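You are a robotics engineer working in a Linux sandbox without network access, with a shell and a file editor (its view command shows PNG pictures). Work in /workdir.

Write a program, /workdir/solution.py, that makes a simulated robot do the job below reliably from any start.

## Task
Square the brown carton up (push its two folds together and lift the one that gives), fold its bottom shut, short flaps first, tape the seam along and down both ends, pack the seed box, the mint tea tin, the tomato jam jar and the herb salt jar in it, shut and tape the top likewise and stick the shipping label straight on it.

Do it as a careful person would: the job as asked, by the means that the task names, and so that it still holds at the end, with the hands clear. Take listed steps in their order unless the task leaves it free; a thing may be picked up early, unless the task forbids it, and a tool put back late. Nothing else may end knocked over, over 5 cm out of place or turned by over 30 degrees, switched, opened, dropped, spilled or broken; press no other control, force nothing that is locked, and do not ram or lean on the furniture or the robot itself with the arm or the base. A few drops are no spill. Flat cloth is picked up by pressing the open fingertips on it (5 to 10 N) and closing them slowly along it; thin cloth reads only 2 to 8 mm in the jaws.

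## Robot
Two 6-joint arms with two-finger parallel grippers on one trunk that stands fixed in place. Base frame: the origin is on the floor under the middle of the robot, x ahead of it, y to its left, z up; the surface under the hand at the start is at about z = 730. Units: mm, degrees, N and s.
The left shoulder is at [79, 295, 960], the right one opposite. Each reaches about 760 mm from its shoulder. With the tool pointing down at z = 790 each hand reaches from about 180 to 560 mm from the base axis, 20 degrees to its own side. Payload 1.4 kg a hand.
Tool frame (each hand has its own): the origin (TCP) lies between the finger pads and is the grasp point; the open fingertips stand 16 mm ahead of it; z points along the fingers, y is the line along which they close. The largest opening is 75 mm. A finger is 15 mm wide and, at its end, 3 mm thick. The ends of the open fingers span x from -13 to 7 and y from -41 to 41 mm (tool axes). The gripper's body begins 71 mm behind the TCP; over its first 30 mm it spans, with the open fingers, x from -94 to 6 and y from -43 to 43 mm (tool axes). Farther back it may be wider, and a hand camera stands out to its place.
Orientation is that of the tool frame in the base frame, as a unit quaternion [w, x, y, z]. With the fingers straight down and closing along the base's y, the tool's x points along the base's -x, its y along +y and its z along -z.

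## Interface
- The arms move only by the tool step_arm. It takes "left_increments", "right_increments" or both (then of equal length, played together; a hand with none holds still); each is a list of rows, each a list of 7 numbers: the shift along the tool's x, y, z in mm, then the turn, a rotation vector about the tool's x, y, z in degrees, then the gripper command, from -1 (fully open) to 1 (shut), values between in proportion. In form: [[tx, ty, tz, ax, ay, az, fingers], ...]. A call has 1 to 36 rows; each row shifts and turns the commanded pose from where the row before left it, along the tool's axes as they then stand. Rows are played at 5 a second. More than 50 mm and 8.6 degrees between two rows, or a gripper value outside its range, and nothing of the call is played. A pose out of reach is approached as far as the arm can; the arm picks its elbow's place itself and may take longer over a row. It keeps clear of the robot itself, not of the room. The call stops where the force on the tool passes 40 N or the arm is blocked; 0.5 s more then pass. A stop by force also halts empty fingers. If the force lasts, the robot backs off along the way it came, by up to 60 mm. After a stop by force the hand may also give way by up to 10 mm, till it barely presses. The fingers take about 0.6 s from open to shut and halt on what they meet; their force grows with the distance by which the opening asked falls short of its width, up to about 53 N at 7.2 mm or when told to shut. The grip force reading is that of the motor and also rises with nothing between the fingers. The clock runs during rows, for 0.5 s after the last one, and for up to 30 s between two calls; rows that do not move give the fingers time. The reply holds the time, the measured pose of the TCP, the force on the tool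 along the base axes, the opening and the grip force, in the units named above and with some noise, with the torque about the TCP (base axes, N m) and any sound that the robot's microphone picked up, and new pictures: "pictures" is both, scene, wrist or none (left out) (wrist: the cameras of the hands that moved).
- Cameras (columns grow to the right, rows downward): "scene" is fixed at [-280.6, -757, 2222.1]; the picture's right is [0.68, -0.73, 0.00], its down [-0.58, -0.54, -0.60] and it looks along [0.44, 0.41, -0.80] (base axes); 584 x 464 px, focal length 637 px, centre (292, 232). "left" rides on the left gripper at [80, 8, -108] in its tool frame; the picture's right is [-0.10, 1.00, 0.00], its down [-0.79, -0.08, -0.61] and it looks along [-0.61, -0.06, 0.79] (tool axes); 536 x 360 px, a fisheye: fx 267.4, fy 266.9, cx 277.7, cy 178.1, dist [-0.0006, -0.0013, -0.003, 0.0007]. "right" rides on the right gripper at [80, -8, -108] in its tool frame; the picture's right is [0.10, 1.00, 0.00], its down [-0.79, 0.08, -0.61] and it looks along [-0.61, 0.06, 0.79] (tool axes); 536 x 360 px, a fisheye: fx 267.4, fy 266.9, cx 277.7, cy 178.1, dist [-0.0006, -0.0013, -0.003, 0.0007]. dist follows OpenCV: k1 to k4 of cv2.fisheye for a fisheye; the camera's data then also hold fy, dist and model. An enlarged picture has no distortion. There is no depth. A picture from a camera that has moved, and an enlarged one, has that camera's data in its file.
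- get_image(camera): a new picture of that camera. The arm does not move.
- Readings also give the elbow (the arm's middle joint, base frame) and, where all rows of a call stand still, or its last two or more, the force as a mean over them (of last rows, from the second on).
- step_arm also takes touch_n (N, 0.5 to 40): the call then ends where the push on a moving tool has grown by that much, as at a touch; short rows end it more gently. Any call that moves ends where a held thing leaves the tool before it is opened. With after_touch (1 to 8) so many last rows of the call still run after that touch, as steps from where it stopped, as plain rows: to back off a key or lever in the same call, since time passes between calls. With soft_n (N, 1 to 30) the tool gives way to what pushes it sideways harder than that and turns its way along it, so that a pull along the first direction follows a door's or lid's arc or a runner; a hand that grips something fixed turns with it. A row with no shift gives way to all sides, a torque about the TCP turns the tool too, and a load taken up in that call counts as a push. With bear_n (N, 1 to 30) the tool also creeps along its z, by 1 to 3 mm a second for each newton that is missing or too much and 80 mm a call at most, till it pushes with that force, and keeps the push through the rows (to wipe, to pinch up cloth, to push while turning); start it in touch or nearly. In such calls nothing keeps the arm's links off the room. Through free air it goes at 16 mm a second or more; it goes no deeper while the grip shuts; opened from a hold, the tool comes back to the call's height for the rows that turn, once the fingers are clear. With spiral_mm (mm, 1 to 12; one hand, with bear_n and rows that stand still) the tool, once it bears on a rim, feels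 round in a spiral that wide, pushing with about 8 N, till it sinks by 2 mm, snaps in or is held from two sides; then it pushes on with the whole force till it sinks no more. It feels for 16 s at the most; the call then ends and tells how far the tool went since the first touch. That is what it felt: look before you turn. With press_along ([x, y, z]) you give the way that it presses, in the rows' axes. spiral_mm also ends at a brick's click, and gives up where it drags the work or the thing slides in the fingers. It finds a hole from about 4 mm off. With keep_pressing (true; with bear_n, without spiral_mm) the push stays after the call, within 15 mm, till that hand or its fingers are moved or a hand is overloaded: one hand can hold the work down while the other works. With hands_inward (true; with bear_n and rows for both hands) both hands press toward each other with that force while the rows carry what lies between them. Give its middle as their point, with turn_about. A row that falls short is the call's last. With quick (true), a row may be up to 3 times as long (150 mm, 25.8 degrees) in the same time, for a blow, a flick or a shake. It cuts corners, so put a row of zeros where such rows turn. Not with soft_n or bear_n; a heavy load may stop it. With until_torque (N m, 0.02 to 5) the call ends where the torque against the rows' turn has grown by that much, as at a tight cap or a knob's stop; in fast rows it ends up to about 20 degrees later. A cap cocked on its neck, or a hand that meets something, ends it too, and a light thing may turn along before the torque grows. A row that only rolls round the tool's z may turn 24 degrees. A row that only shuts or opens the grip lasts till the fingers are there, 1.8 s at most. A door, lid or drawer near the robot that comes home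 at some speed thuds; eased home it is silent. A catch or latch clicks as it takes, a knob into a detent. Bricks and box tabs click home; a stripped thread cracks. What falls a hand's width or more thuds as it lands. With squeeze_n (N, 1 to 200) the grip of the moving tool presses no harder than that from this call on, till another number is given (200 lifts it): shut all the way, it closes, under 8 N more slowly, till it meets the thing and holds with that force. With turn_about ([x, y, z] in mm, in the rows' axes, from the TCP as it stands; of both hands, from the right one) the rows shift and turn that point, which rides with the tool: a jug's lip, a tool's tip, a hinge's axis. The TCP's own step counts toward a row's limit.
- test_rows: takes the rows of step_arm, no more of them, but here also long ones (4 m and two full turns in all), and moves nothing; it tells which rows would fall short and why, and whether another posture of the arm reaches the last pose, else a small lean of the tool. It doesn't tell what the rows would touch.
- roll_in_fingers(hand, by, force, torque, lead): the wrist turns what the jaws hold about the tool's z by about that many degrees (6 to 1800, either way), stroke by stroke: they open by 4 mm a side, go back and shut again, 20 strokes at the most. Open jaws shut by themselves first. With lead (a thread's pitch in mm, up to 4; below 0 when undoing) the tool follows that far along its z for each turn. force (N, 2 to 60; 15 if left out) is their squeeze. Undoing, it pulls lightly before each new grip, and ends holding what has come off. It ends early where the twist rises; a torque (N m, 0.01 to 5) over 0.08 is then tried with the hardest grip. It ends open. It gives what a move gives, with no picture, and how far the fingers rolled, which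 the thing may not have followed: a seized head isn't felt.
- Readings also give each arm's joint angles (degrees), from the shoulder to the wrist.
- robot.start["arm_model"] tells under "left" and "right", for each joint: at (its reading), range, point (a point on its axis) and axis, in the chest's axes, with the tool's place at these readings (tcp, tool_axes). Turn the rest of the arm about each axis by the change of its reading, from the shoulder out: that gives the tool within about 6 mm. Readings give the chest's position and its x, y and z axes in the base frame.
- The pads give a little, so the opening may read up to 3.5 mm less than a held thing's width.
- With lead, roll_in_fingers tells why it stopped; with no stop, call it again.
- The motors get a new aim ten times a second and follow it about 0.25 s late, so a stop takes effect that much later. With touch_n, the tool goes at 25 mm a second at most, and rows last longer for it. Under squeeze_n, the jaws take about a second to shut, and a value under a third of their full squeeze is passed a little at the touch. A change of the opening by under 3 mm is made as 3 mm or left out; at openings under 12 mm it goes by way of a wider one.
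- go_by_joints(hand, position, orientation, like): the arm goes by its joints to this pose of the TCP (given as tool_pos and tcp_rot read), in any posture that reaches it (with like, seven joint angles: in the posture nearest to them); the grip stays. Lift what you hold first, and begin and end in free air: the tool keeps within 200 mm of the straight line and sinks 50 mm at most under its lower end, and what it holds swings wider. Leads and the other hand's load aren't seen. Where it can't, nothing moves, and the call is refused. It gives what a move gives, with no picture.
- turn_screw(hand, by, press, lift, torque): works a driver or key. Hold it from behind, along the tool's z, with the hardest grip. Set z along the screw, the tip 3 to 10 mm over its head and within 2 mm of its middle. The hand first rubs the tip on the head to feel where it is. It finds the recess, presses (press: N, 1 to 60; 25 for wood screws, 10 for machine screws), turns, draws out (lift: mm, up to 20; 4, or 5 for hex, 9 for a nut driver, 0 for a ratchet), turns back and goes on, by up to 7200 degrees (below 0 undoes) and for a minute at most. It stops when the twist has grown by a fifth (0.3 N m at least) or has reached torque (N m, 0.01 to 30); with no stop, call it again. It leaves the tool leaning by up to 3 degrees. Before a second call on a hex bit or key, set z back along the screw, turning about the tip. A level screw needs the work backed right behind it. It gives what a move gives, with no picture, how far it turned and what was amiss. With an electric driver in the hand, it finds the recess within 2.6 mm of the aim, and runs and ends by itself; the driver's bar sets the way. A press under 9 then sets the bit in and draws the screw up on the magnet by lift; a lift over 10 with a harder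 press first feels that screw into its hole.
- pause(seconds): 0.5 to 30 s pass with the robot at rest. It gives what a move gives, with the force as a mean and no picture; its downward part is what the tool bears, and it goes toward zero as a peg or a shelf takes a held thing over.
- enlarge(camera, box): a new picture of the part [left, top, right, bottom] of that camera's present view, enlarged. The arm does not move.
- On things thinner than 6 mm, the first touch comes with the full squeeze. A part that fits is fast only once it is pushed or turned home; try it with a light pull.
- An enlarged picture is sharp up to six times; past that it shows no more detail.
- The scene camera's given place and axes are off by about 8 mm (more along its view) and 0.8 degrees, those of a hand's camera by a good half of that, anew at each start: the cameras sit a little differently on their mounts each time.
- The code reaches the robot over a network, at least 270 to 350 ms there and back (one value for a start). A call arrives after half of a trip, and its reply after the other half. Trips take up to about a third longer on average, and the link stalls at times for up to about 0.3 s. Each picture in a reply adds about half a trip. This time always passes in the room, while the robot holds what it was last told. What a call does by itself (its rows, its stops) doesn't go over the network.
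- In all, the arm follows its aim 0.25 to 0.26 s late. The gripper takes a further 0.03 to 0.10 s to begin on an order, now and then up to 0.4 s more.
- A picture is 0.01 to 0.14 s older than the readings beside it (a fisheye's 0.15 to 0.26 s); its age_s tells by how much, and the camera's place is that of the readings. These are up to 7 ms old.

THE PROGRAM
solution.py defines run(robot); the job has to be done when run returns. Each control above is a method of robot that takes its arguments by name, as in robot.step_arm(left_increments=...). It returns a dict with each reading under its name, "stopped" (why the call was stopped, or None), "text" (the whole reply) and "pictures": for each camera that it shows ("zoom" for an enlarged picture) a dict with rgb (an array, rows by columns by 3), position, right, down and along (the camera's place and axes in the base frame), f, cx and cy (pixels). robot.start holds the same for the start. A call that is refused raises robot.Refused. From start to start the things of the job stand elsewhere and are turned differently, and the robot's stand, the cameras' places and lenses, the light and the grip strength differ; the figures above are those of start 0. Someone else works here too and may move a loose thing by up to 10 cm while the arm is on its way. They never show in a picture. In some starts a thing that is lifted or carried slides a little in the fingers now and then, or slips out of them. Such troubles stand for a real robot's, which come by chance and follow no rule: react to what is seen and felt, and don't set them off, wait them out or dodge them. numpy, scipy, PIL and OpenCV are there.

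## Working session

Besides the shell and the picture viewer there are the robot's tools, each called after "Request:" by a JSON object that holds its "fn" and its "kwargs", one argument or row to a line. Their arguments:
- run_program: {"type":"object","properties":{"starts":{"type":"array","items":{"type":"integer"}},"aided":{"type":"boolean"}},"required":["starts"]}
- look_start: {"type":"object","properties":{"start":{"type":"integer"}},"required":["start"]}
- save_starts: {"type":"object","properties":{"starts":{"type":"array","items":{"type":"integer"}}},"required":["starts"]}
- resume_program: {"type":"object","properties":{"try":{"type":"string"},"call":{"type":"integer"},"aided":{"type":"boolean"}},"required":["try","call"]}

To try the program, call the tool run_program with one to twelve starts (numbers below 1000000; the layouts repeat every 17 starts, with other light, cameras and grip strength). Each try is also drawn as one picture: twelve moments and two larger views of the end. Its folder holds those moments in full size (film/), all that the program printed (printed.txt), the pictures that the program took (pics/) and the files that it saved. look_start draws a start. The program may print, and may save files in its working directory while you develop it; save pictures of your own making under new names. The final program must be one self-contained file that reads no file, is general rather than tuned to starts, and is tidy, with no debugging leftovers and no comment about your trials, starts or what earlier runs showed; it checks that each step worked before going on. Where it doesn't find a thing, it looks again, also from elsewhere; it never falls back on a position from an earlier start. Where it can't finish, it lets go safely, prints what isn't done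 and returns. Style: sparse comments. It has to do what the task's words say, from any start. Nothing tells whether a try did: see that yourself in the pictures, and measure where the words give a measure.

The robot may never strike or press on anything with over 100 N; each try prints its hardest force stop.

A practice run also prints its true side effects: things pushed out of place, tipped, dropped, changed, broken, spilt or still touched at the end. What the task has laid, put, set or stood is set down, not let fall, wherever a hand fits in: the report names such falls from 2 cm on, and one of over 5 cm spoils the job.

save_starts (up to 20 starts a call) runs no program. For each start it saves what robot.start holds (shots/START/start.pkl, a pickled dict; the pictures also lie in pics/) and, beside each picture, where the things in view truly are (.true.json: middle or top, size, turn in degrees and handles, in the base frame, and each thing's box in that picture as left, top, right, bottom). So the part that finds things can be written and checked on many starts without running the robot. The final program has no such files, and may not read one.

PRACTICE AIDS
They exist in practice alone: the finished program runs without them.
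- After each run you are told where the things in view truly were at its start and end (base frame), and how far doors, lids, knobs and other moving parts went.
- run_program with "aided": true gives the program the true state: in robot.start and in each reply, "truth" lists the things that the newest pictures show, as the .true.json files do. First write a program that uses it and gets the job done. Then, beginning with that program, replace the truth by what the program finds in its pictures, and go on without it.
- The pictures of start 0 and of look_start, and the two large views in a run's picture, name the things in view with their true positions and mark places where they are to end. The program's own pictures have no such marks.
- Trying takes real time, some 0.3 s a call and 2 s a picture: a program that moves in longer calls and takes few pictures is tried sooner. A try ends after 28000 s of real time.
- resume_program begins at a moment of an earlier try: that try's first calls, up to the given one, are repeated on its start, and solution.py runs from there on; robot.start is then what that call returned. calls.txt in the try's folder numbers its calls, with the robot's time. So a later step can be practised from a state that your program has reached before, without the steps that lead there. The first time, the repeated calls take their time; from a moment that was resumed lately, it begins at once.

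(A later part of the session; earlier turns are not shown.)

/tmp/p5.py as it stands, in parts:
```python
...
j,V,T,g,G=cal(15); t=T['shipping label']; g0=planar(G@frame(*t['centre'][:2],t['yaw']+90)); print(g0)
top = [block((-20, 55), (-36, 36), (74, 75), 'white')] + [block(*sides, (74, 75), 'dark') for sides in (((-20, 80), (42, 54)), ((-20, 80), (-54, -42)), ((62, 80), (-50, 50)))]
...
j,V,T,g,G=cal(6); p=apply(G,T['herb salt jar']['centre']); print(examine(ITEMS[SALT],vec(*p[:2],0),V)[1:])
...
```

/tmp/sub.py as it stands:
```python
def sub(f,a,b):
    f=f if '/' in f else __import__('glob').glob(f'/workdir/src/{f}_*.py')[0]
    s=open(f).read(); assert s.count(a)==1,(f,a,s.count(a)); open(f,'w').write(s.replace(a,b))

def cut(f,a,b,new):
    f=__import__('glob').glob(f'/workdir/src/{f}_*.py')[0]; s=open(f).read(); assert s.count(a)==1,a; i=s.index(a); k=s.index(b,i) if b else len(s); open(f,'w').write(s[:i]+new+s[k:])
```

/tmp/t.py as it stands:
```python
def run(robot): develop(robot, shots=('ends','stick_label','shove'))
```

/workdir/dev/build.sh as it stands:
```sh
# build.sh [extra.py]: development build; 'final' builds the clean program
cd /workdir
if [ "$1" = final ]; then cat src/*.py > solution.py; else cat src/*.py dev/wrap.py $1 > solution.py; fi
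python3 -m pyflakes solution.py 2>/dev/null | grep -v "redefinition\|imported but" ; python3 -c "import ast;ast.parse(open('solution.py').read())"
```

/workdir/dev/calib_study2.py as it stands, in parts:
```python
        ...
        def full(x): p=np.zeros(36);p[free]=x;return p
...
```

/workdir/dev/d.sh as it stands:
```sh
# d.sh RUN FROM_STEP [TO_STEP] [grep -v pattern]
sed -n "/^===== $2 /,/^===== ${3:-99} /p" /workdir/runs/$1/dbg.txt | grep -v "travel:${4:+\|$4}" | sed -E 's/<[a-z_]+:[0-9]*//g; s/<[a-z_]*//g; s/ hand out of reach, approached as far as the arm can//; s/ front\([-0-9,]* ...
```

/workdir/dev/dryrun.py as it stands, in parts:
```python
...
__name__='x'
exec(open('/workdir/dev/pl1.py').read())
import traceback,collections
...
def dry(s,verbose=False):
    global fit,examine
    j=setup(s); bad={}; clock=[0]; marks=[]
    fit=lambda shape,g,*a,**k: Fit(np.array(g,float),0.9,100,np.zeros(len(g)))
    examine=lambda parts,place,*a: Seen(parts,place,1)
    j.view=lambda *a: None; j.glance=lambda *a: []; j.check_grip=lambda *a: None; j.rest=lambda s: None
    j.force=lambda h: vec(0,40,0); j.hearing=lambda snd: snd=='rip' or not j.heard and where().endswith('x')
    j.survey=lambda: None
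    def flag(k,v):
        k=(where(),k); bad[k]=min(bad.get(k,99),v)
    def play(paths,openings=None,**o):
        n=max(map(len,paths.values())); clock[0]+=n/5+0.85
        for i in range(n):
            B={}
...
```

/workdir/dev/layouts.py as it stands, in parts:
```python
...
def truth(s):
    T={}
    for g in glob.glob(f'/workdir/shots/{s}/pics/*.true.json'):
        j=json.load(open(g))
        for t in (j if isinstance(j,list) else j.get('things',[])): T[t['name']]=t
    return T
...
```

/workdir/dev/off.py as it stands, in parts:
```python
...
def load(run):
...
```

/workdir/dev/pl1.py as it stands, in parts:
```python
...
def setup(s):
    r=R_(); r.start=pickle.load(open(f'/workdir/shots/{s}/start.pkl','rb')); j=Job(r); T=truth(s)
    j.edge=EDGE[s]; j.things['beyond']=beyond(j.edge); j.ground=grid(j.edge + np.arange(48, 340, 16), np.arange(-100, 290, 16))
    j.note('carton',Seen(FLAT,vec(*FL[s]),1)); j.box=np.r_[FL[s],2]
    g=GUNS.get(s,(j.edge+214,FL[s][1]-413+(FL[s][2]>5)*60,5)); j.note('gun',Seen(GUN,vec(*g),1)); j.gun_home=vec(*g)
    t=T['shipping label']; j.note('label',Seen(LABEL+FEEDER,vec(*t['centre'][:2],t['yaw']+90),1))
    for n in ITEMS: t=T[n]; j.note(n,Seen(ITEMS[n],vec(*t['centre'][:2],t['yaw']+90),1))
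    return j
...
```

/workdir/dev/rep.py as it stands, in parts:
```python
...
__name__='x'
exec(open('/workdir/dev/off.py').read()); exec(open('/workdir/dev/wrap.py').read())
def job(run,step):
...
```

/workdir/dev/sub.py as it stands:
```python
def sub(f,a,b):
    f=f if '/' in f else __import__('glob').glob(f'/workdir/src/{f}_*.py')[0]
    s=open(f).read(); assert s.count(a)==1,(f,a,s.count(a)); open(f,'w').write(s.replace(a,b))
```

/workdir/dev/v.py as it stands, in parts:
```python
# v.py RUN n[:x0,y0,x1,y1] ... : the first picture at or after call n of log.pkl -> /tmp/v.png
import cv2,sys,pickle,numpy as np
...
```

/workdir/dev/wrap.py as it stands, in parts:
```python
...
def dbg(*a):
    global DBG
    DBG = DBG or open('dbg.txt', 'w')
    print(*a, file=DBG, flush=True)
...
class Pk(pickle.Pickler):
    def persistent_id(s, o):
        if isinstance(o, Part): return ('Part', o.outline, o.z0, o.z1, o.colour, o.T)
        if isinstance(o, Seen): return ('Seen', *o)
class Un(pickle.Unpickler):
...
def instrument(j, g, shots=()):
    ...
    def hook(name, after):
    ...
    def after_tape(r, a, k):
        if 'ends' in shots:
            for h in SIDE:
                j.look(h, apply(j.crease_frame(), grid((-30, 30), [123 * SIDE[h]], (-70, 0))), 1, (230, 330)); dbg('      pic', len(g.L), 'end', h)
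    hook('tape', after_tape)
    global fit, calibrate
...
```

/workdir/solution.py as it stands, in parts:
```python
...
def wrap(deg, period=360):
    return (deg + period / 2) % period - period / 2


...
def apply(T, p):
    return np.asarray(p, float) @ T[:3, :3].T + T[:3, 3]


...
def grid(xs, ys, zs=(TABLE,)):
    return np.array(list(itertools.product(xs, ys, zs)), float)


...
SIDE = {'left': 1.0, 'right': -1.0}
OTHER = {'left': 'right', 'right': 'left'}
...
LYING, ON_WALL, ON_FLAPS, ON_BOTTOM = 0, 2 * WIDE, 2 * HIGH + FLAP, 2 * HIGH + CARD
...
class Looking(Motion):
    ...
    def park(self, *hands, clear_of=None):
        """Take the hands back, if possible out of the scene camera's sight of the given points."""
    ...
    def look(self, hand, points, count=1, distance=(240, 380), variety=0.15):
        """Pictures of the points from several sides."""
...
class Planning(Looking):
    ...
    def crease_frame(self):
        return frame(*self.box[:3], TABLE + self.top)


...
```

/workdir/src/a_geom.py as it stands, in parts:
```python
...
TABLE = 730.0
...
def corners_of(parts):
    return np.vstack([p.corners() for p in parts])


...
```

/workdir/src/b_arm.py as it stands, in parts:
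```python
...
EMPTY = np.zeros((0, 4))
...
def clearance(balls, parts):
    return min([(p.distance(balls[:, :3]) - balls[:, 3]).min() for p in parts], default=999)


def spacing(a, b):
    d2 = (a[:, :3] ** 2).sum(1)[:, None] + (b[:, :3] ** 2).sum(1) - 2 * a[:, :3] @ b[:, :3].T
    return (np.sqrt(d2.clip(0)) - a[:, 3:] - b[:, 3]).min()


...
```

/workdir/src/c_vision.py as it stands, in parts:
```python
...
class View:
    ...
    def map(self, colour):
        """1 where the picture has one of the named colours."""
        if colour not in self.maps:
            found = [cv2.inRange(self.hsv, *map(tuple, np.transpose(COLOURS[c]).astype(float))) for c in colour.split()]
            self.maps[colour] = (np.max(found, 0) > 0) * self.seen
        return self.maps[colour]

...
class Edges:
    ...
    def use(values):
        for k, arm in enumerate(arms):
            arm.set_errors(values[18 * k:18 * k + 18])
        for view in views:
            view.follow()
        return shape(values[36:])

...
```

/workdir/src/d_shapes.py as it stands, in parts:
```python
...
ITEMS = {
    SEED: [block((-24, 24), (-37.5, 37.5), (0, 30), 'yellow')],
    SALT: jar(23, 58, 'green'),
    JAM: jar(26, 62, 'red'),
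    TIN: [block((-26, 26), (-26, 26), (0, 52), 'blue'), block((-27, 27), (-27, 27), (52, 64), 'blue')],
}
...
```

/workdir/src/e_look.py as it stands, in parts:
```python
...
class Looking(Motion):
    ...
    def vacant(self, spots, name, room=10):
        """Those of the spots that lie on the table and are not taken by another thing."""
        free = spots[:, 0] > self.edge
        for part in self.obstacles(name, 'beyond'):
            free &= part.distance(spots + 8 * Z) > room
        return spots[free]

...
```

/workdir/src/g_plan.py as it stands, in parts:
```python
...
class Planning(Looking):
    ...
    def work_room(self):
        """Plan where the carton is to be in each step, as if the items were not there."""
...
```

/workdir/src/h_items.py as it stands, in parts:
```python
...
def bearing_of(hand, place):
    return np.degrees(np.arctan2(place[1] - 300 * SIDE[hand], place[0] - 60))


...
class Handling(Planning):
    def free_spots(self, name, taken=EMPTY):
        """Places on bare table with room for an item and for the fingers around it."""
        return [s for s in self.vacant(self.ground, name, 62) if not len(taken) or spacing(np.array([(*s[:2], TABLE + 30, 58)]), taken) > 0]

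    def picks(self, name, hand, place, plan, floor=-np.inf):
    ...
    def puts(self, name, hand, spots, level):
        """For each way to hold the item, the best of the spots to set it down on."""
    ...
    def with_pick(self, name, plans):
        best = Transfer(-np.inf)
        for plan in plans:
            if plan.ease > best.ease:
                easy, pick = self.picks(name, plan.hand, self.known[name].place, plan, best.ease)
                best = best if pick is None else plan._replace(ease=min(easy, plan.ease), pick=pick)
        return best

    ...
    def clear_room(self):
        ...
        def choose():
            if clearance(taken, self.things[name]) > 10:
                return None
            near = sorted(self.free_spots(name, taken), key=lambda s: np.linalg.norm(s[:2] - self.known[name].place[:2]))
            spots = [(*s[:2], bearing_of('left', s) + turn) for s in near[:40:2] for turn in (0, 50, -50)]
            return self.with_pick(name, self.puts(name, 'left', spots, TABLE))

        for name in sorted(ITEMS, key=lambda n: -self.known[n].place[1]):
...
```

```bash
cd /workdir; cat > dev/names.py <<'E'
import ast,builtins,sys,re,collections
src=open(sys.argv[1]).read(); t=ast.parse(src)
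defined=set(dir(builtins)); used=collections.Counter(); attrs=collections.Counter(); meths=set(); top=set()
for n in ast.walk(t):
    if isinstance(n,(ast.FunctionDef,ast.ClassDef)): defined.add(n.name); meths.add(n.name)
    elif isinstance(n,ast.arg): defined.add(n.arg)
    elif isinstance(n,ast.Name):
        if isinstance(n.ctx,ast.Load): used[n.id]+=1
        else: defined.add(n.id); top.add(n.id)
    elif isinstance(n,ast.alias): defined.add((n.asname or n.name).split('.')[0]); top.add((n.asname or n.name).split('.')[0])
    elif isinstance(n,ast.ExceptHandler) and n.name: defined.add(n.name)
    elif isinstance(n,ast.Attribute):
        if isinstance(n.ctx,ast.Load): attrs[n.attr]+=1
        elif isinstance(n.value,ast.Name): meths.add(n.attr)
print('undefined',[u for u in used if u not in defined])
print('self.?',sorted({m for m in re.findall(r'self\.(\w+)',src) if m not in meths}))
print('unused',sorted(m for m in meths|top if not used[m] and not attrs[m] and not m.startswith('_')))
E
cat src/*.py > /tmp/all.py; python3 dev/names.py /tmp/all.py; grep -n "def share" -A12 src/c_vision.py; cat src/d_shapes.py
python3 - <<'E'
import pickle
s,L=pickle.load(open('/workdir/runs/063_start13/log.pkl','rb'))
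N={}
for n,k,r in L:
    for t in r.get('truth',[]): N[t['name']]=t
print(list(N)); print(len(L), sum(len(r.get('pictures',{})) for _,_,r in L), L[-1][2]['clock'])
E
```

```text
undefined []
self.? []
unused ['STAGES', 'UPRIGHT', 'run']
106:def share(views, colour, points):
107-    """For each point, the share of the views that see it in which it has the colour; nan if none does."""
108-    hits, seen = np.sum([v.shows(colour, points) for v in views], 0)
109-    return np.where(seen > 0.5, hits / np.maximum(seen, 0.5), np.nan)
110-
111-
112-def contour(parts, view, step):
113-    """Points on the outline of the parts as the view sees it: part index, point in that part, outward direction."""
114-    eye, found = view.T[:3, 3], []
115-    for index, part in enumerate(parts):
116-        normals, offsets = part.planes
117-        facing, n = normals @ eye > offsets, len(part.outline)
118-        low, high = (np.c_[part.outline, np.full(n, z)] for z in (part.z0, part.z1))
# ---------------------------------------------------------------- the things

CARD, FLAP = 3.5, 80.0
WIDE, LONG, HIGH = 80.0, 115.0, 50.5  # half of the carton's inner sizes
STAGES = OPEN, BEGUN, HALF, TENT, SHUT = (0, 0, -3, 0), (0, 58, -3, 58), (0, 87, 50, 87), (47, 87, 50, 87), (90, 90, 90, 90)


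def carton(square=90, upper=(0, 0, 0, 0), lower=(0, 0, 0, 0)):
    """The carton about its middle, open along z. Its flaps (front, left, back, right) are folded in by the angles."""
    across, parts = WIDE * vec(sin(square), -cos(square), 0), []
    sides = ((-across, 180), (LONG * Y, square), (across, 0), (-LONG * Y, 180 + square))
    for k, (middle, facing) in enumerate(sides):
        S, half, height = pose(middle, rot(Z, facing)), (LONG, WIDE)[k % 2], HIGH - CARD * (k % 2)
        parts.append(block((0, CARD), (-half, half), (-height, height), 'card', S))
        for s, angle in ((1, upper[k]), (-1, lower[k])):
            parts.append(block((0, CARD), (3 - half, half - 3), (0, s * FLAP), 'card', S @ pose(s * height * Z, rot(Y, -s * angle))))
    return parts


def lying(square, far_flaps=0):
    """The carton on a long wall, about the middle of that wall, open towards the robot."""
    return placed(carton(square, lower=[far_flaps] * 4), pose((0, -WIDE * cos(square), CARD + WIDE * sin(square)), rot(Y, -90)))


# How the carton stands, named by the height of its upper creases.
LYING, ON_WALL, ON_FLAPS, ON_BOTTOM = 0, 2 * WIDE, 2 * HIGH + FLAP, 2 * HIGH + CARD


def carton_at(stance, v):
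    """The carton at (x, y, yaw, square and, if it stands on end, the upper flaps' angles)."""
    if stance in (LYING, ON_WALL):
        return placed(lying(v[3], 90 * (stance == ON_WALL)), frame(*v[:3]))
    return placed(carton(v[3], v[4:], [90 * (stance == ON_BOTTOM)] * 4), frame(*v[:3], TABLE + stance - HIGH))


def at(parts):
    """The shape of parts that stand on the table at (x, y, yaw)."""
    return lambda v: placed(parts, frame(*v[:3]))


def jar(radius, height, colour):
    return [cylinder(radius - 1, (0, height - 12), colour), cylinder(radius, (height - 12, height), 'gold')]


def resting(parts, R):
    """The parts turned by R and set on the table about their middle."""
    corners = corners_of(parts) @ R.T
    low, high = corners.min(0), corners.max(0)
    return placed(parts, pose(-vec(*(low + high)[:2] / 2, low[2]), R))


FLAT = lying(2)
SEED, TIN, JAM, SALT = 'seed box', 'mint tea tin', 'tomato jam jar', 'herb salt jar'
ITEMS = {
    SEED: [block((-24, 24), (-37.5, 37.5), (0, 30), 'yellow')],
    SALT: jar(23, 58, 'green'),
    JAM: jar(26, 62, 'red'),
    TIN: [block((-26, 26), (-26, 26), (0, 52), 'blue'), block((-27, 27), (-27, 27), (52, 64), 'blue')],
}
UPRIGHT = np.eye(3)
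FALLEN = {SEED: [rot(Y, 90), rot(X, 90)], TIN: [rot(X, 90)], SALT: [rot(X, 90), rot(X, 180)], JAM: [rot(X, 90), rot(X, 180)]}

# The tape gun on its side, x from the handle to the roller.
GUN = [block((-153, -34), (-28, -6), (11, 45), 'red'), cylinder(53, (5, 53), 'tape', (35, 9)), cylinder(12, (4, 54), 'dark', (141.5, -49))]
GUN_BALLS = np.vstack([beads((-140, -17, 28), (-30, -17, 28), 18), beads((75, -35, 29), (135, -42, 29), 24),
                       [(35 + 28 * cos(a), 9 + 28 * sin(a), 29, 27) for a in range(0, 360, 45)]])
ROLLER = vec(141.5, -49, 29)
FALLEN['gun'] = [rot(X, 180), rot(X, -90) @ rot(Z, -21), rot(X, 90) @ rot(Z, 6.4)]

# The label on its feeder, x pointing away from the edge that stands free.
LABEL = [block((-57, 57), (-38, 38), (74.7, 75), 'white')]
FEEDER = [block((-26, 83), (-58, 58), (0, 74), 'dark')]


def beyond(edge):
    """The instruction card that leans at the back of the table, and the room behind the table."""
    return [block((0, 200), (-470, 60), (0, 310), T=pose((edge + 420, 0, TABLE), rot(Y, 28))), block((edge + 560, 1500), (-1000, 1000), (TABLE, 1500))]


['brown carton', 'seed box', 'brown carton inside', 'mint tea tin', 'tomato jam jar', 'herb salt jar', 'shipping label', 'brown carton left top flap', 'brown carton front top flap', 'brown carton left wall', 'brown carton back top flap', 'brown carton back wall', 'brown carton left bottom flap', 'brown carton front bottom flap', 'brown carton back bottom flap', 'label feeder', 'wooden tray', 'red tape gun', 'leaflet', 'brown carton right wall', 'brown carton right bottom flap', 'brown carton right top flap']
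335 82 973.3
```

```bash
cd /workdir; python3 - <<'E'
exec(open('/tmp/sub.py').read())
sub('/workdir/dev/dryrun.py',"global fit,examine","global fit,examine,share")
sub('/workdir/dev/dryrun.py',"    j.view=lambda","    share=lambda v,c,p: np.ones(len(p))\n    j.view=lambda")
sub('/workdir/dev/wrap.py',"""            for h in SIDE:
                j.look(h, apply(j.crease_frame(), grid((-30, 30), [123 * SIDE[h]], (-70, 0))), 1, (230, 330)); dbg('      pic', len(g.L), 'end', h)
    hook('tape', after_tape)""","""            for h in SIDE if j.top == ON_BOTTOM else ():
                end(h, (-70, 0))
    def end(h, zs):
        j.park(OTHER[h]); j.look(h, apply(j.crease_frame(), grid((-30, 30), [126 * SIDE[h]], zs)), 1, (230, 380)); dbg('      pic', len(g.L), 'end', h)
    hook('tape', after_tape)
    hook('turn_over', lambda r, a, k: 'ends' in shots and end('right', (-100, -30)))""")
sub('d',"UPRIGHT = np.eye(3)\n","")
sub('d',"STAGES = OPEN, BEGUN","OPEN, BEGUN")
E
echo "def run(robot): develop(robot, shots=('ends','fold_long','lay_label','set_down'))" > /tmp/t.py; sh dev/build.sh /tmp/t.py; python3 dev/names.py solution.py
(OMP_NUM_THREADS=1 python3 dev/dryrun.py 8 > /tmp/o1 2>&1 & OMP_NUM_THREADS=1 python3 dev/dryrun.py 0 > /tmp/o2 2>&1; wait); cat /tmp/o1 /tmp/o2 | sed -E 's/(transfer|let_loose|set_down):[0-9]+\/[lr](toma|seed|mint|herb|table)-[0-9]+ //g'
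```

```text
undefined []
self.? []
unused ['copy', 'glob', 'persistent_id', 'persistent_load', 'run', 'sys']
Traceback (most recent call last):
  File "/workdir/dev/dryrun.py", line 57, in dry
    step(); marks.append(f'|{k}')
    ~~~~^^
  File "<string>", line 2009, in get_ready
  File "<string>", line 1502, in clear_room
  File "<string>", line 1484, in bring
x.Trouble: the tomato jam jar could not be moved

8 clock 259 cpu 35 translse draw_ draw_ draw_ draw_ draw_ draw_ draw_ draw_ draw_ draw_
    transfer:1407/llabe-3 set_down:1424/llabe-1 draw_near:1463/ltoma-8 draw_near:1464/ltoma-8 draw_near:1462/rjump-31 draw_near:1463/rtoma-10 draw_near:1464/rtoma-6 park:880/rjump-21 draw_near:1462/ljump-26
0 clock 1260 cpu 102 translto |0 slide |1 |2 true_ |3 settl(440,-135,36) shift |4 |5 settl(440,-135,8) translse transrse transrto translmi transrmi translhe transrhe |6 settl(485,-150,0) |7 settl(440,-150,31) |8 shift |9 |10
    take_gun:1819/rgun-14 swing_round:1765/rcart-10 swing_round:1766/rcart-10 swing_round:1767/rcart-10 swing_round:1768/rcart-5 park:880/rjump-32 lay_tape:1963/arms-1 take_label:2024/llabe-3 take_label:2025/llabe-5
```

```bash
cd /workdir; cat > /tmp/l8.py <<'E'
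__name__='x'
exec(open('/workdir/dev/pl1.py').read())
import matplotlib; matplotlib.use('Agg')
E
python3 -c "import matplotlib" ; cat > /tmp/l8.py <<'E'
__name__='x'
exec(open('/workdir/dev/pl1.py').read())
ims=[]
for s in map(int,sys.argv[1:]):
    j=setup(s); taken=j.work_room()
    im=np.full((450,560,3),255,np.uint8); P=lambda p:(int(280-(p[1]+130)*.45),int(440-(p[0]-100)*.55))
    P=lambda p:(int(290-(p[1]+100)*.45),int(440-(p[0]-50)*.45))
    for b in taken: cv2.circle(im,P(b),max(int(b[3]*.45),1),(200,200,200),-1)
    cv2.line(im,P((j.edge,-900)),P((j.edge,900)),(0,0,0))
    for n,parts in j.things.items():
        if n=='beyond': continue
        for p in parts:
            cv2.polylines(im,[cv2.convexHull(np.array([P(c) for c in corners_of([p])]))],True,(0,0,255) if n in ITEMS else (255,0,0))
    for g in j.free_spots('x',taken): cv2.circle(im,P(g),1,(0,160,0),-1)
    cv2.putText(im,str(s),(5,20),0,.7,(0,0,0)); ims.append(im)
    print(s,{n[:4]:(j.known[n].place.round(),round(clearance(taken,j.things[n]))) for n in ITEMS},j.known['label'].place,len(j.free_spots('x',taken)))
cv2.imwrite('/tmp/v.png',np.hstack(ims))
E
python3 /tmp/l8.py 8 0; cat dev/layouts.py | head -20; python3 -c "
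import sys; sys.path.insert(0,'/workdir/dev')
from layouts import truth
for s in range(17):
    T=truth(s); print(s,{k[:8]:[round(x) for x in t['centre'][:2]]+[round(x) for x in t.get('size',[])[:2]] for k,t in T.items() if not any(w in k for w in ('carton','jar','tin','seed','gun','shipping','leaflet'))})"
```

```text
8 {'seed': (array([498.,  88., 244.]), -15), 'herb': (array([469., 184.,  18.]), 45), 'toma': (array([361.,  18., 245.]), -19), 'mint': (array([384., 212.,  70.]), 48)} [595. 128.   0.] 25
0 {'seed': (array([288., 249.,  14.]), 77), 'herb': (array([366., 252.,   5.]), 53), 'toma': (array([469., 135.,  12.]), -20), 'mint': (array([390., 373., -40.]), 98)} [591. 244.  26.] 7
import json,glob,pickle,numpy as np
def truth(s):
    T={}
    for g in glob.glob(f'/workdir/shots/{s}/pics/*.true.json'):
        j=json.load(open(g))
        for t in (j if isinstance(j,list) else j.get('things',[])): T[t['name']]=t
    return T
if __name__=='__main__':
    import cv2
    names=set()
    S=0.36; W,H=430,330
    out=np.full((H*5,W*4,3),255,np.uint8)
    for s in range(17):
        T=truth(s); names|={n for n in T if 'carton' not in n}
        im=np.full((H,W,3),255,np.uint8)
        P=lambda p:(int(W/2-30-p[1]*S),int(H-5-(p[0]-60)*S))
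        for n,t in T.items():
            if 'size' not in t or 'inside' in n: continue
            c=np.array(t['centre'][:2]); a=np.radians(t.get('yaw',0)); u=np.array([np.cos(a),np.sin(a)]); v=np.array([-u[1],u[0]]); sx,sy=t['size'][:2]
            if n=='brown carton': c=c+u*80; sx,sy=390,261
0 {'label fe': [615, 255, 120, 118]}
1 {'wooden t': [430, 496, 225, 305]}
2 {'wooden t': [530, 546, 225, 305]}
3 {'label fe': [521, 228, 120, 118]}
4 {}
5 {'label fe': [671, 178, 120, 118]}
6 {}
7 {'wooden t': [430, 496, 225, 305]}
8 {'label fe': [621, 128, 120, 118]}
9 {}
10 {'wooden t': [380, 446, 225, 305]}
11 {'wooden t': [530, 596, 225, 305]}
12 {'label fe': [621, 228, 120, 118]}
13 {'label fe': [478, 118, 120, 118]}
14 {'label fe': [550, 111, 120, 118]}
15 {}
16 {}Traceback (most recent call last):
  File "<string>", line 1, in <module>
    import matplotlib
ModuleNotFoundError: No module named 'matplotlib'
```

View /tmp/v.png

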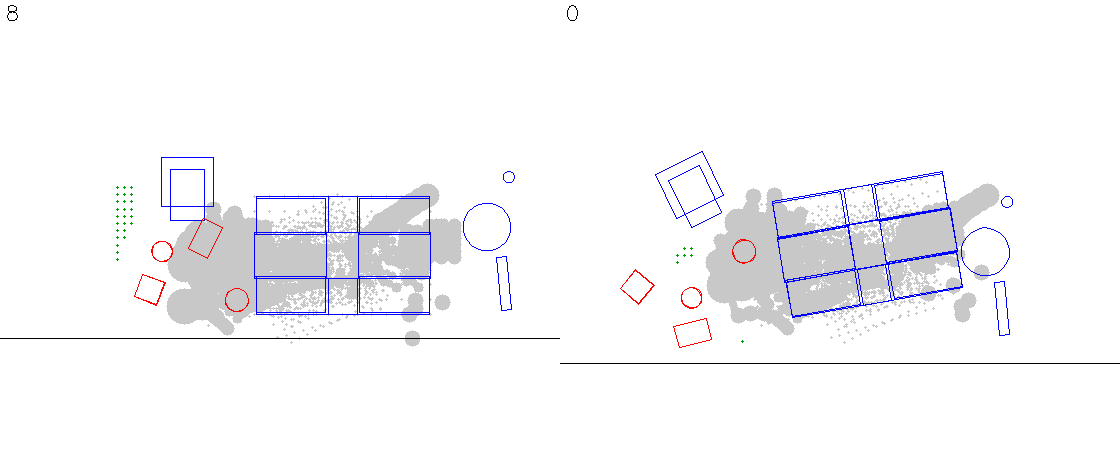

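```bash
cd /workdir; python3 - <<'E'
exec(open('/tmp/sub.py').read())
sub('/workdir/dev/pl1.py',"np.arange(-100, 290, 16))","np.arange(-100, min(400,T['wooden tray']['centre'][1]-160) if 'wooden tray' in T else 400, 16))")
sub('h',"""    def free_spots(self, name, taken=EMPTY):
        \"\"\"Places on bare table with room for an item and for the fingers around it.\"\"\"
        return [s for s in self.vacant(self.ground, name, 62) if not len(taken) or spacing(np.array([(*s[:2], TABLE + 30, 58)]), taken) > 0]
""","""    def free_spots(self, name):
        \"\"\"Places on bare table with room for an item and for the fingers around it.\"\"\"
        return self.vacant(self.ground, name, 62)
""")
sub('h',"""            if clearance(taken, self.things[name]) > 10:
                return None
            near = sorted(self.free_spots(name, taken), key=lambda s: np.linalg.norm(s[:2] - self.known[name].place[:2]))
            spots = [(*s[:2], bearing_of('left', s) + turn) for s in near[:40:2] for turn in (0, 50, -50)]
            return self.with_pick(name, self.puts(name, 'left', spots, TABLE))
""","""            here, gap_at = self.known[name].place, lambda s: min(spacing(np.array([(*s[:2], TABLE + 30, 0)]), taken), 58)
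            better = [s for s in self.free_spots(name) if gap_at(s) > gap_at(here) + 8]
            if clearance(taken, self.things[name]) > 10 or not better:
                return None
            best = sorted(better, key=lambda s: np.linalg.norm(s[:2] - here[:2]) - 20 * gap_at(s))
            spots = [(*s[:2], bearing_of('left', s) + turn) for s in best[:40:2] for turn in (0, 50, -50)]
            return self.with_pick(name, self.puts(name, 'left', spots, TABLE))
""")
E
cp dev/pl1.py /tmp/pl1.py; cat > dev/dr.sh <<'E'
# dr.sh N..: dry runs, two at a time, without the expected item contacts
cd /workdir; echo $@ | tr ' ' '\n' | OMP_NUM_THREADS=1 xargs -P2 -I{} sh -c 'python3 dev/dryrun.py {} > /tmp/dr{}.txt 2>&1'
for s in $@; do cat /tmp/dr$s.txt; done | sed -E 's/(transfer|let_loose|set_down):[0-9]+\/[lr](toma|seed|mint|herb|table)-[0-9]+ ?//g; s/[a-z_]+:[0-9]+\/([lr]jump-[0-9]+|[lr]reach-0|rcart-[0-9]) ?//g; s/take_gun:[0-9]+\/rgun-1[0-9] ?//; s/take_label:[0-9]+\/llabe-[0-6] ?//g'
E
sh dev/dr.sh 8 1; sh dev/build.sh /tmp/t.py
```

```text
8 clock 1222 cpu 104 translse translto |0 |1 |2 true_ |3 settl(440,-150,36) shift |4 |5 settl(440,-150,8) translse transrse transrto translmi transrmi translhe transrhe |6 settl(440,-195,-8) |7 settl(440,-150,31) |8 shift |9 |10
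    transfer:1407/llabe-3 set_down:1424/llabe-1 0 0 0 lay_tape:1965/arms-1 
1 clock 1240 cpu 100 translto translse |0 slide |1 |2 true_ |3 settl(410,-165,31) shift |4 |5 settl(410,-165,8) translse transrse transrto translmi transrmi translhe transrhe |6 settl(425,-210,-8) |7 settl(395,-180,26) |8 shift |9 |10
    lay_tape:1965/arms-2 lay_tape:1968/arms-1 0 
```

```bash
cd /workdir; (nice -n 19 sh dev/dr.sh 3 5 6 7 9 10 11 12 14 15 16 2 4 13 > /tmp/drall.txt 2>&1 &) ; echo started
```

```text
started
```

Request:
{"fn": "run_program", "kwargs": {
  "starts": [13,8,0],
  "aided": true
}}

```text
start 13: the program ran to its end; ended at 346 s after 121 calls; force stops 0; side effects: none; picture: runs/064_start13/film.png
truly, at the start (base frame, mm): brown carton middle [255.0, -105.0, 732.0], turned -61.0 degrees; seed box middle [259.0, 257.0, 745.0], turned -159.0 degrees; brown carton inside top [216.0, -127.0, 813.0], turned -61.0 degrees; mint tea tin middle [321.0, 99.0, 762.0], turned -31.0 degrees; tomato jam jar middle [213.0, 96.0, 761.0], turned -127.0 degrees; herb salt jar middle [389.0, 279.0, 759.0], turned 81.0 degrees; shipping label middle [452.0, 114.0, 805.0], turned -80.0 degrees; brown carton left top flap middle [315.0, -32.0, 738.0], turned to 0.0 degrees (shut 90.0, open 0.0); brown carton front top flap middle [335.0, -61.0, 732.0], turned to 0.0 degrees (shut 90.0, open 0.0); brown carton left wall middle [238.0, -74.0, 738.0], turned to 2.0 degrees (shut 90.0, open 0.0); label feeder middle [478.0, 118.0, 767.0], turned -80.0 degrees; brown carton back top flap middle [413.0, -201.0, 741.0], turned to 0.0 degrees (shut 90.0, open 0.0); brown carton back wall middle [333.0, -245.0, 741.0], turned to 178.0 degrees (shut 90.0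, open 0.0); brown carton left bottom flap middle [162.0, -117.0, 738.0], turned to 0.0 degrees (shut 90.0, open 0.0); brown carton front bottom flap middle [175.0, -149.0, 732.0], turned to 0.0 degrees (shut 90.0, open 0.0); brown carton back bottom flap middle [253.0, -289.0, 741.0], turned to 0.0 degrees (shut 90.0, open 0.0)
truly, at the end (base frame, mm): seed box middle [259.0, 257.0, 745.0], turned -159.0 degrees; brown carton inside top [216.0, -127.0, 813.0], turned -61.0 degrees; mint tea tin middle [322.0, 151.0, 762.0], turned 62.0 degrees; tomato jam jar middle [283.0, 365.0, 761.0], turned -65.0 degrees; herb salt jar middle [389.0, 279.0, 759.0], turned 81.0 degrees; shipping label middle [452.0, 114.0, 805.0], turned -80.0 degrees; brown carton back bottom flap middle [253.0, -289.0, 741.0], turned to 0.0 degrees (shut 90.0, open 0.0); brown carton back wall middle [333.0, -245.0, 741.0], turned to 178.0 degrees (shut 90.0, open 0.0); red tape gun middle [345.0, -527.0, 759.0], turned 22.0 degrees; brown carton back top flap middle [413.0, -201.0, 741.0], turned to 0.0 degrees (shut 90.0, open 0.0); wooden tray middle [330.0, 546.0, 747.0], turned -90.0 degrees; brown carton front bottom flap middle [175.0, -149.0, 732.0], turned to 0.0 degrees (shut 90.0, open 0.0); brown carton left bottom flap middle [162.0, -117.0, 738.0], turned to 0.0 degrees (shut 90.0, open 0.0); label feeder middle [478.0, 118.0, 767.0], turned -80.0 degrees; brown carton left wall middle [238.0, -74.0, 738.0], turned to 2.0 degrees (shut 90.0, open 0.0); brown carton front top flap middle [335.0, -61.0, 732.0], turned to 0.0 degrees (shut 90.0, open 0.0)
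truly, parts that move: brown carton left top flap turns from 90 (shut) to 0 (open) degrees: 0 at the start, 0 to 0 on the way, 0 at the end; brown carton front top flap turns from 90 (shut) to 0 (open) degrees: 0 at the start, 0 to 0 on the way, 0 at the end; brown carton left wall turns from 90 (shut) to 0 (open) degrees: 2 at the start, 2 to 2 on the way, 2 at the end; brown carton back top flap turns from 90 (shut) to 0 (open) degrees: 0 at the start, 0 to 0 on the way, 0 at the end; brown carton back wall turns from 90 (shut) to 0 (open) degrees: 178 at the start, 178 to 178 on the way, 178 at the end; brown carton left bottom flap turns from 90 (shut) to 0 (open) degrees: 0 at the start, 0 to 0 on the way, 0 at the end; brown carton front bottom flap turns from 90 (shut) to 0 (open) degrees: 0 at the start, 0 to 0 on the way, 0 at the end; brown carton back bottom flap turns from 90 (shut) to 0 (open) degrees: 0 at the start, 0 to 0 on the way, 0 at the end
0 find the thing c0 t0 | 1 square the car c59 t163 | ing
    return self.locate(*((LYING, np.r_[place[:3], s]) for s in squares), hands=hands)
           ~~~~~~~~~~~^^^^^^^^^^^^^^^^^^^^^^^^^^^^^^^^^^^^^^^^^^^^^^^^^^^^^^^^^^^^^^^
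  File "solution.py", line 2139, in wrapped
    try: r = f(*a, **k)
             ~^^^^^^^^^
  File "solution.py", line 1282, in locate
    raise Trouble('the carton is not as it should be')
<run_path>.Trouble: the carton is not as it should be

t346 real 877

start 8: the program ran to its end; ended at 1208 s after 423 calls; force stops 1, the hardest at 40 N; side effects: none; picture: runs/064_start8/film.png
truly, at the start (base frame, mm): seed box middle [498.0, 88.0, 745.0], turned 154.0 degrees; brown carton inside top [415.0, -137.0, 813.0], turned -90.0 degrees; mint tea tin middle [384.0, 212.0, 762.0], turned -20.0 degrees; tomato jam jar middle [361.0, 18.0, 761.0], turned 155.0 degrees; herb salt jar middle [469.0, 184.0, 759.0], turned -72.0 degrees; shipping label middle [595.0, 128.0, 805.0], turned -90.0 degrees; brown carton left bottom flap middle [373.0, -102.0, 738.0], turned to 0.0 degrees (shut 90.0, open 0.0); brown carton front bottom flap middle [369.0, -137.0, 732.0], turned to 0.0 degrees (shut 90.0, open 0.0); brown carton left wall middle [460.0, -102.0, 738.0], turned to 2.0 degrees (shut 90.0, open 0.0); brown carton back bottom flap middle [369.0, -297.0, 741.0], turned to 0.0 degrees (shut 90.0, open 0.0); brown carton right bottom flap middle [373.0, -332.0, 735.0], turned to -0.0 degrees (shut 90.0, open 0.0); label feeder middle [621.0, 128.0, 767.0], turned -90.0 degrees; brown carton back wall middle [460.0, -297.0, 741.0], turned to 178.0 degrees (shut 90.0, open 0.0); brown carton left top flap middle [547.0, -102.0, 738.0], turned to 0.0 degrees (shut 90.0, open 0.0); brown carton front top flap middle [551.0, -137.0, 732.0], turned to 0.0 degrees (shut 90.0, open 0.0); brown carton right wall middle [460.0, -332.0, 735.0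], turned to 2.0 degrees (shut 90.0, open 0.0)
truly, at the end (base frame, mm): brown carton middle [541.0, -101.0, 782.0], turned -75.0 degrees; seed box middle [503.0, -110.0, 750.0], turned 105.0 degrees; mint tea tin middle [449.0, -56.0, 769.0], turned 106.0 degrees; herb salt jar middle [452.0, -137.0, 762.0], turned -127.0 degrees; shipping label middle [595.0, 128.0, 805.0], turned -90.0 degrees; brown carton back top flap middle [382.0, -143.0, 874.0], turned to -1.4 degrees (shut 90.0, open 0.0); brown carton right top flap middle [492.0, -235.0, 870.0], turned to 0.3 degrees (shut 90.0, open 0.0); brown carton back wall middle [383.0, -143.0, 782.0], turned to 90.2 degrees (shut 90.0, open 0.0); brown carton right wall middle [492.0, -235.0, 782.0], turned to 89.8 degrees (shut 90.0, open 0.0); brown carton front top flap middle [542.0, -100.0, 874.0], turned to -1.4 degrees (shut 90.0, open 0.0); red tape gun middle [483.0, -530.0, 759.0], turned 32.0 degrees; brown carton right bottom flap middle [481.0, -195.0, 735.0], turned to 89.7 degrees (shut 90.0, open 0.0); wooden tray middle [480.0, 546.0, 747.0], turned -90.0 degrees; brown carton left top flap middle [432.0, -9.0, 870.0], turned to 0.1 degrees (shut 90.0, open 0.0)
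truly, parts that move: brown carton left bottom flap turns from 90 (shut) to 0 (open) degrees: 0 at the start, -0.1 to 102.5 on the way, 89.7 at the end; brown carton front bottom flap turns from 90 (shut) to 0 (open) degrees: 0 at the start, -1.1 to 90.3 on the way, 90 at the end; brown carton left wall turns from 90 (shut) to 0 (open) degrees: 2 at the start, 2 to 135 on the way, 89.8 at the end; brown carton back bottom flap turns from 90 (shut) to 0 (open) degrees: 0 at the start, -15.6 to 90.3 on the way, 89.9 at the end; brown carton right bottom flap turns from 90 (shut) to 0 (open) degrees: -0 at the start, -0 to 108 on the way, 89.7 at the end; brown carton back wall turns from 90 (shut) to 0 (open) degrees: 178 at the start, 45 to 178 on the way, 90.2 at the end; brown carton left top flap turns from 90 (shut) to 0 (open) degrees: 0 at the start, 0 to 0.2 on the way, 0.1 at the end; brown carton front top flap turns from 90 (shut) to 0 (open) degrees: 0 at the start, -8.2 to 1.2 on the way, -1.4 at the end
0 find the thing c0 t0 | 1 square the car c81 t225 | Mishap: stopped in row 4 (left hand): the force on the tool passed its limit at 40 N (the readings are from after the stop); the commanded pose is now the measured one
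2 stand it botto c120 t356 | 3 fold the botto c137 t405 | 4 tape the botto c191 t529 | 5 turn the carto c250 t704 | 6 pack the items c271 t765 | ", line 2190, in develop
    snaps.append((k, call, j.reply['clock'], state_of(j))); dbg('=====', k, what, 'call', call)
                                             ~~~~~~~~^^^
  File "solution.py", line 2123, in state_of
    b = io.BytesIO(); Pk(b).dump(d); return b.getvalue()
                      ~~~~~~~~~~^^^
_pickle.PicklingError: Can't pickle <class '<run_path>.Transfer'>: import of module '<run_path>' failed

t1208 real 3325

start 0: the program ran to its end; ended at 868 s after 287 calls; force stops 0; side effects: none; picture: runs/064_start0/film.png
truly, at the start (base frame, mm): brown carton middle [470.0, -60.0, 732.0], turned -80.0 degrees; seed box middle [288.0, 249.0, 745.0], turned -76.0 degrees; brown carton inside top [426.0, -67.0, 813.0], turned -80.0 degrees; mint tea tin middle [390.0, 373.0, 762.0], turned -130.0 degrees; tomato jam jar middle [469.0, 135.0, 761.0], turned -78.0 degrees; herb salt jar middle [366.0, 252.0, 759.0], turned -85.0 degrees; shipping label middle [591.0, 244.0, 805.0], turned -64.0 degrees; brown carton left bottom flap middle [378.0, -39.0, 738.0], turned to 0.0 degrees (shut 90.0, open 0.0); brown carton front bottom flap middle [380.0, -75.0, 732.0], turned to 0.0 degrees (shut 90.0, open 0.0); brown carton left wall middle [465.0, -25.0, 738.0], turned to 2.0 degrees (shut 90.0, open 0.0); brown carton back bottom flap middle [407.0, -232.0, 741.0], turned to 0.0 degrees (shut 90.0, open 0.0); label feeder middle [615.0, 255.0, 767.0], turned -64.0 degrees; brown carton left top flap middle [551.0, -10.0, 738.0], turned to 0.0 degrees (shut 90.0, open 0.0);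 brown carton back wall middle [497.0, -217.0, 741.0], turned to 178.0 degrees (shut 90.0, open 0.0); brown carton front top flap middle [560.0, -44.0, 732.0], turned to 0.0 degrees (shut 90.0, open 0.0); brown carton back top flap middle [587.0, -202.0, 741.0], turned to 0.0 degrees (shut 90.0, open 0.0)
truly, at the end (base frame, mm): brown carton middle [339.0, -214.0, 861.0], turned -56.0 degrees; seed box middle [288.0, 249.0, 745.0], turned -76.0 degrees; brown carton inside top [406.0, -168.0, 906.0], turned -56.0 degrees; mint tea tin middle [390.0, 373.0, 762.0], turned -130.0 degrees; tomato jam jar middle [436.0, 203.0, 761.0], turned -76.0 degrees; herb salt jar middle [366.0, 252.0, 759.0], turned -85.0 degrees; shipping label middle [591.0, 244.0, 805.0], turned -64.0 degrees; brown carton front bottom flap middle [372.0, -191.0, 912.0], turned to 90.2 degrees (shut 90.0, open 0.0); brown carton right bottom flap middle [449.0, -231.0, 908.0], turned to 89.9 degrees (shut 90.0, open 0.0); brown carton right wall middle [472.0, -265.0, 861.0], turned to 89.9 degrees (shut 90.0, open 0.0); brown carton back bottom flap middle [440.0, -145.0, 912.0], turned to 90.2 degrees (shut 90.0, open 0.0); brown carton left bottom flap middle [364.0, -105.0, 908.0], turned to 89.9 degrees (shut 90.0, open 0.0); brown carton front top flap middle [339.0, -214.0, 770.0], turned to 0.0 degrees (shut 90.0, open 0.0); brown carton left wall middle [341.0, -71.0, 861.0], turned to 89.9 degrees (shut 90.0, open 0.0); brown carton right top flap middle [472.0, -264.0, 774.0], turned to 0.7 degrees (shut 90.0, open 0.0); brown carton back wall middle [474.0, -122.0, 861.0], turned to 90.1 degrees (shut 90.0, open 0.0)
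truly, parts that move: brown carton left bottom flap turns from 90 (shut) to 0 (open) degrees: 0 at the start, 0 to 109.4 on the way, 89.9 at the end; brown carton front bottom flap turns from 90 (shut) to 0 (open) degrees: 0 at the start, -17.4 to 90.3 on the way, 90.2 at the end; brown carton left wall turns from 90 (shut) to 0 (open) degrees: 2 at the start, 2 to 135 on the way, 89.9 at the end; brown carton back bottom flap turns from 90 (shut) to 0 (open) degrees: 0 at the start, -16.5 to 90.3 on the way, 90.2 at the end; brown carton left top flap turns from 90 (shut) to 0 (open) degrees: 0 at the start, 0 to 0 on the way, 0 at the end; brown carton back wall turns from 90 (shut) to 0 (open) degrees: 178 at the start, 45 to 178 on the way, 90.1 at the end; brown carton front top flap turns from 90 (shut) to 0 (open) degrees: 0 at the start, -0.1 to 1.5 on the way, 0 at the end; brown carton back top flap turns from 90 (shut) to 0 (open) degrees: 0 at the start, -0.1 to 2.8 on the way, 2 at the end
0 find the thing c0 t0 | 1 square the car c48 t146 | 2 stand it botto c78 t254 | 3 fold the botto c95 t322 | 4 tape the botto c149 t448 | Traceback (most recent call last):
  File "solution.py", line 2192, in develop
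    step()
    ~~~~^^
  File "solution.py", line 2139, in wrapped
    try: r = f(*a, **k)
             ~^^^^^^^^^
  File "solution.py", line 1991, in tape
    raise Trouble('the tape does not hold')
<run_path>.Trouble: the tape does not hold

t868 real 2564
```

```bash
cd /workdir; python3 - <<'E'
exec(open('/tmp/sub.py').read())
sub('/workdir/dev/wrap.py',"        if isinstance(o, Seen): return ('Seen', *o)","        if isinstance(o, tuple) and hasattr(o, '_fields'): return (type(o).__name__, *o)")
sub('/workdir/dev/wrap.py',"    b = io.BytesIO(); Pk(b).dump(d); return b.getvalue()","    b = io.BytesIO()\n    try: Pk(b).dump(d)\n    except Exception as e: dbg('no snapshot', e)\n    return b.getvalue()")
E
W=170 sh dev/d.sh 064_start13 0 1 'option\|look:\|park:' | cut -c1-170 | head -120; cat /tmp/drall.txt
```

```text
===== 0 find the things and make room call 0
CAL (array([252.9, -98.5,  29.1]), np.float64(0.9452054794520548), np.int64(1035)) [-0.5 -2.9 -1.4 -0.3  0.1 -0.1  0.5 -0.6  0.8  0.2  2.3 -5.   5.  -4.  -1.   0.2  0.3  
NOTE carton (253,-99,29) 1.00 true (255,-105,732) 29
NOTE gun (346,-516,22) 0.61 true (345,-527,759) 112
NOTE label (445,119,10) 0.89 true (452,114,805) 10
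NOTE seed box (254,262,112) 0.79 true (259,257,745) -69
NOTE herb salt jar (381,283,21) 0.95 true (389,279,759) 171
NOTE tomato jam jar (210,101,-13) 0.70 true (213,96,761) -37
NOTE mint tea tin (318,104,-31) 0.78 true (321,99,762) 59
STOCK edge 208 Fit(values=array([-16.8,  -1.9,  13. ,  -0.7,   0.7,  -1.1]), quality=np.float64(0.8373831775700935), points=np.int64(448), doubt=array([0.7, 0.7, 2.3, 0.5
NOTE mint tea tin (315,102,-31) 0.60 true (321,99,762) 59
  38 t118 transfer:1402 L(314,101,763) f(-0,0,1) w75 
  39 t121 transfer:1403 L(314,102,763) f(0,-1,3) w52 
  40 t123 transfer:1407 L(316,99,838) f(0,-0,-2) w52 
  42 t130 set_down:1426 L(319,154,782) f(-0,1,1) w52 
      pic 43 (294,-175,736) yaw29 sq2 (0,0,0,0,0,0)
  44 t133 set_down:1427 L(319,154,763) f(-0,0,0) w52 
      pic 45 (294,-175,736) yaw29 sq2 (0,0,0,0,0,0)
  46 t136 let_loose:1432 L(319,155,763) f(1,-0,1) w63 
  47 t138 let_loose:1435 L(321,153,837) f(0,-0,-2) w63 
TRANSFER True mint tea tin left ease5.5 0 (318,104,239) (320,156,-29)
NOTE tomato jam jar (207,103,-25) 0.43 true (213,96,761) -37
  50 t145 transfer:1402 L(201,107,762) f(-0,0,0) w72 
  51 t147 transfer:1403 L(201,107,762) f(-1,1,1) w51 
  52 t150 transfer:1407 L(206,102,834) f(-1,-1,-3) w51 
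  54 t156 set_down:1426 L(268,364,780) f(-0,-0,-0) w51 
      pic 55 (294,-175,736) yaw29 sq2 (0,0,0,0,0,0)
  56 t159 set_down:1427 L(267,364,765) f(2,1,12) w51 
      pic 57 (294,-175,736) yaw29 sq2 (0,0,0,0,0,0)
  58 t161 let_loose:1432 L(266,363,763) f(-0,0,3) w61 
  59 t163 let_loose:1435 L(270,364,836) f(1,0,-2) w61 
TRANSFER True tomato jam jar left ease5.3 -18 (210,101,315) (272,364,17)
===== 1 square the carton up call 59
3 clock 1177 cpu 122 |0 slide |1 |2 true_ |3 settl(395,-150,31) shift |4 settl(395,-150,16) |5 translse transrse transrto translmi transrmi translhe transrhe |6 settl(425,-195,-8) |7 settl(395,-180,26) |8 shift |9 |10
    lay_tape:1965/arms-2 
5 clock 1234 cpu 124 |0 |1 |2 true_ |3 settl(500,-120,41) shift |4 |5 settl(485,-120,16) settl(470,-165,8) translse transrse transrto translmi transrmi translhe transrhe |6 settl(485,-165,0) |7 settl(485,-135,36) |8 shift |9 |10
    0 lay_tape:1965/arms-2 
6 clock 1207 cpu 124 translto |0 slide |1 |2 true_ |3 settl(500,-120,41) shift |4 |5 settl(485,-120,16) settl(470,-165,8) translse transrse transrto translmi transrmi translhe transrhe |6 settl(485,-165,0) |7 settl(485,-135,36) |8 shift |9 |10
    0 lay_tape:1965/arms-2 
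7 clock 1190 cpu 113 translse translto |0 slide |1 |2 true_ |3 settl(410,-165,31) shift |4 |5 settl(410,-165,8) translse transrse transrto translmi transrmi transrhe |6 settl(425,-210,-8) |7 settl(395,-180,26) |8 shift |9 |10
    lay_tape:1965/arms-2 lay_tape:1968/arms-1 0 take_label:2024/lcart-4 
9 clock 1200 cpu 220 translse |0 |1 |2 true_ |3 settl(440,-195,31) shift |4 |5 settl(440,-195,8) translse transrse transrto translmi transrmi translhe transrhe |6 settl(440,-195,-8) |7 settl(440,-150,31) |8 shift |9 |10
    0 0 0 lay_tape:1965/arms-1 
10 clock 1106 cpu 244 translse |0 slide |1 |2 true_ |3 settl(410,-165,31) shift |4 |5 settl(380,-210,8) translse transrse transrto transrmi transrhe |6 settl(410,-225,-8) |7 settl(395,-180,26) |8 shift |9 |10
    lay_tape:1965/arms-2 lay_tape:1968/arms-1 0 take_label:2025/lcart-5 take_label:2026/lcart-5 take_label:2027/lcart-5 
11 clock 1263 cpu 135 translto |0 |1 |2 true_ |3 settl(500,-120,41) shift |4 |5 settl(485,-120,16) settl(470,-165,8) draw_ draw_ translse transrse transrto translmi transrmi translhe transrhe |6 settl(485,-165,0) |7 settl(485,-135,36) |8 shift |9 |10
    0 draw_near:1463/lseed-17 draw_near:1464/lseed-10 transfer:1407/llabe-7 lay_tape:1965/arms-2 
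12 clock 1193 cpu 114 translmi |0 |1 |2 true_ |3 settl(440,-135,36) shift |4 |5 settl(440,-135,8) translse transrse transrto translmi transrmi translhe transrhe |6 settl(485,-150,0) |7 settl(485,-135,36) |8 shift |9 |10
    0 0 0 lay_tape:1965/arms-2 
14 clock 1228 cpu 125 translhe translse |0 slide |1 |2 true_ |3 settl(410,-165,31) shift |4 |5 settl(410,-165,8) translse transrse transrto translmi transrmi translhe transrhe |6 settl(425,-210,-8) |7 settl(395,-180,26) |8 shift |9 |10
    lay_tape:1965/arms-2 lay_tape:1968/arms-1 0 take_label:2025/lcart-3 take_label:2026/lcart-1 take_label:2027/lcart-1 
15 clock 1279 cpu 116 translto translse |0 slide |1 |2 true_ |3 settl(395,-150,31) shift |4 settl(395,-150,16) |5 settl(395,-150,8) translse transrse transrto translmi transrmi translhe transrhe |6 settl(425,-195,-8) |7 settl(395,-180,26) |8 shift |9 |10
    lay_tape:1965/arms-2 
16 clock 1189 cpu 99 translse |0 slide |1 |2 true_ |3 settl(410,-165,31) shift |4 |5 settl(410,-165,8) translse transrse transrto transrmi transrhe |6 settl(425,-195,-8) |7 settl(395,-180,26) |8 shift |9 |10
    lay_tape:1965/arms-2 lay_tape:1968/arms-1 0 
2 clock 1302 cpu 132 translto |0 slide |1 |2 true_ |3 settl(500,-120,41) shift |4 |5 settl(485,-120,16) settl(470,-165,8) draw_ draw_ translse transrse translto transrto translmi transrmi translhe transrhe |6 settl(485,-165,0) |7 settl(485,-135,36) |8 shift |9 |10
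    0 draw_near:1463/lseed-12 draw_near:1464/lseed-4 lay_tape:1965/arms-2 
4 clock 1213 cpu 103 translto translse |0 |1 |2 true_ |3 settl(395,-150,31) shift |4 settl(395,-150,16) |5 translse transrse transrto translmi transrmi translhe transrhe |6 settl(440,-195,-8) |7 settl(395,-180,26) |8 shift |9 |10
    lay_tape:1965/arms-2 
13 clock 1134 cpu 114 translmi |0 slide |1 |2 true_ |3 settl(395,-165,31) |4 settl(395,-165,16) |5 translse transrse transrto translmi transrmi translhe transrhe |6 settl(410,-210,-8) |7 settl(395,-180,26) |8 |9 |10
    drag_flat:1567/lbody-1 open_up:1585/rgun-0 open_up:1586/rgun-6 open_up:1588/rgun-6 
```

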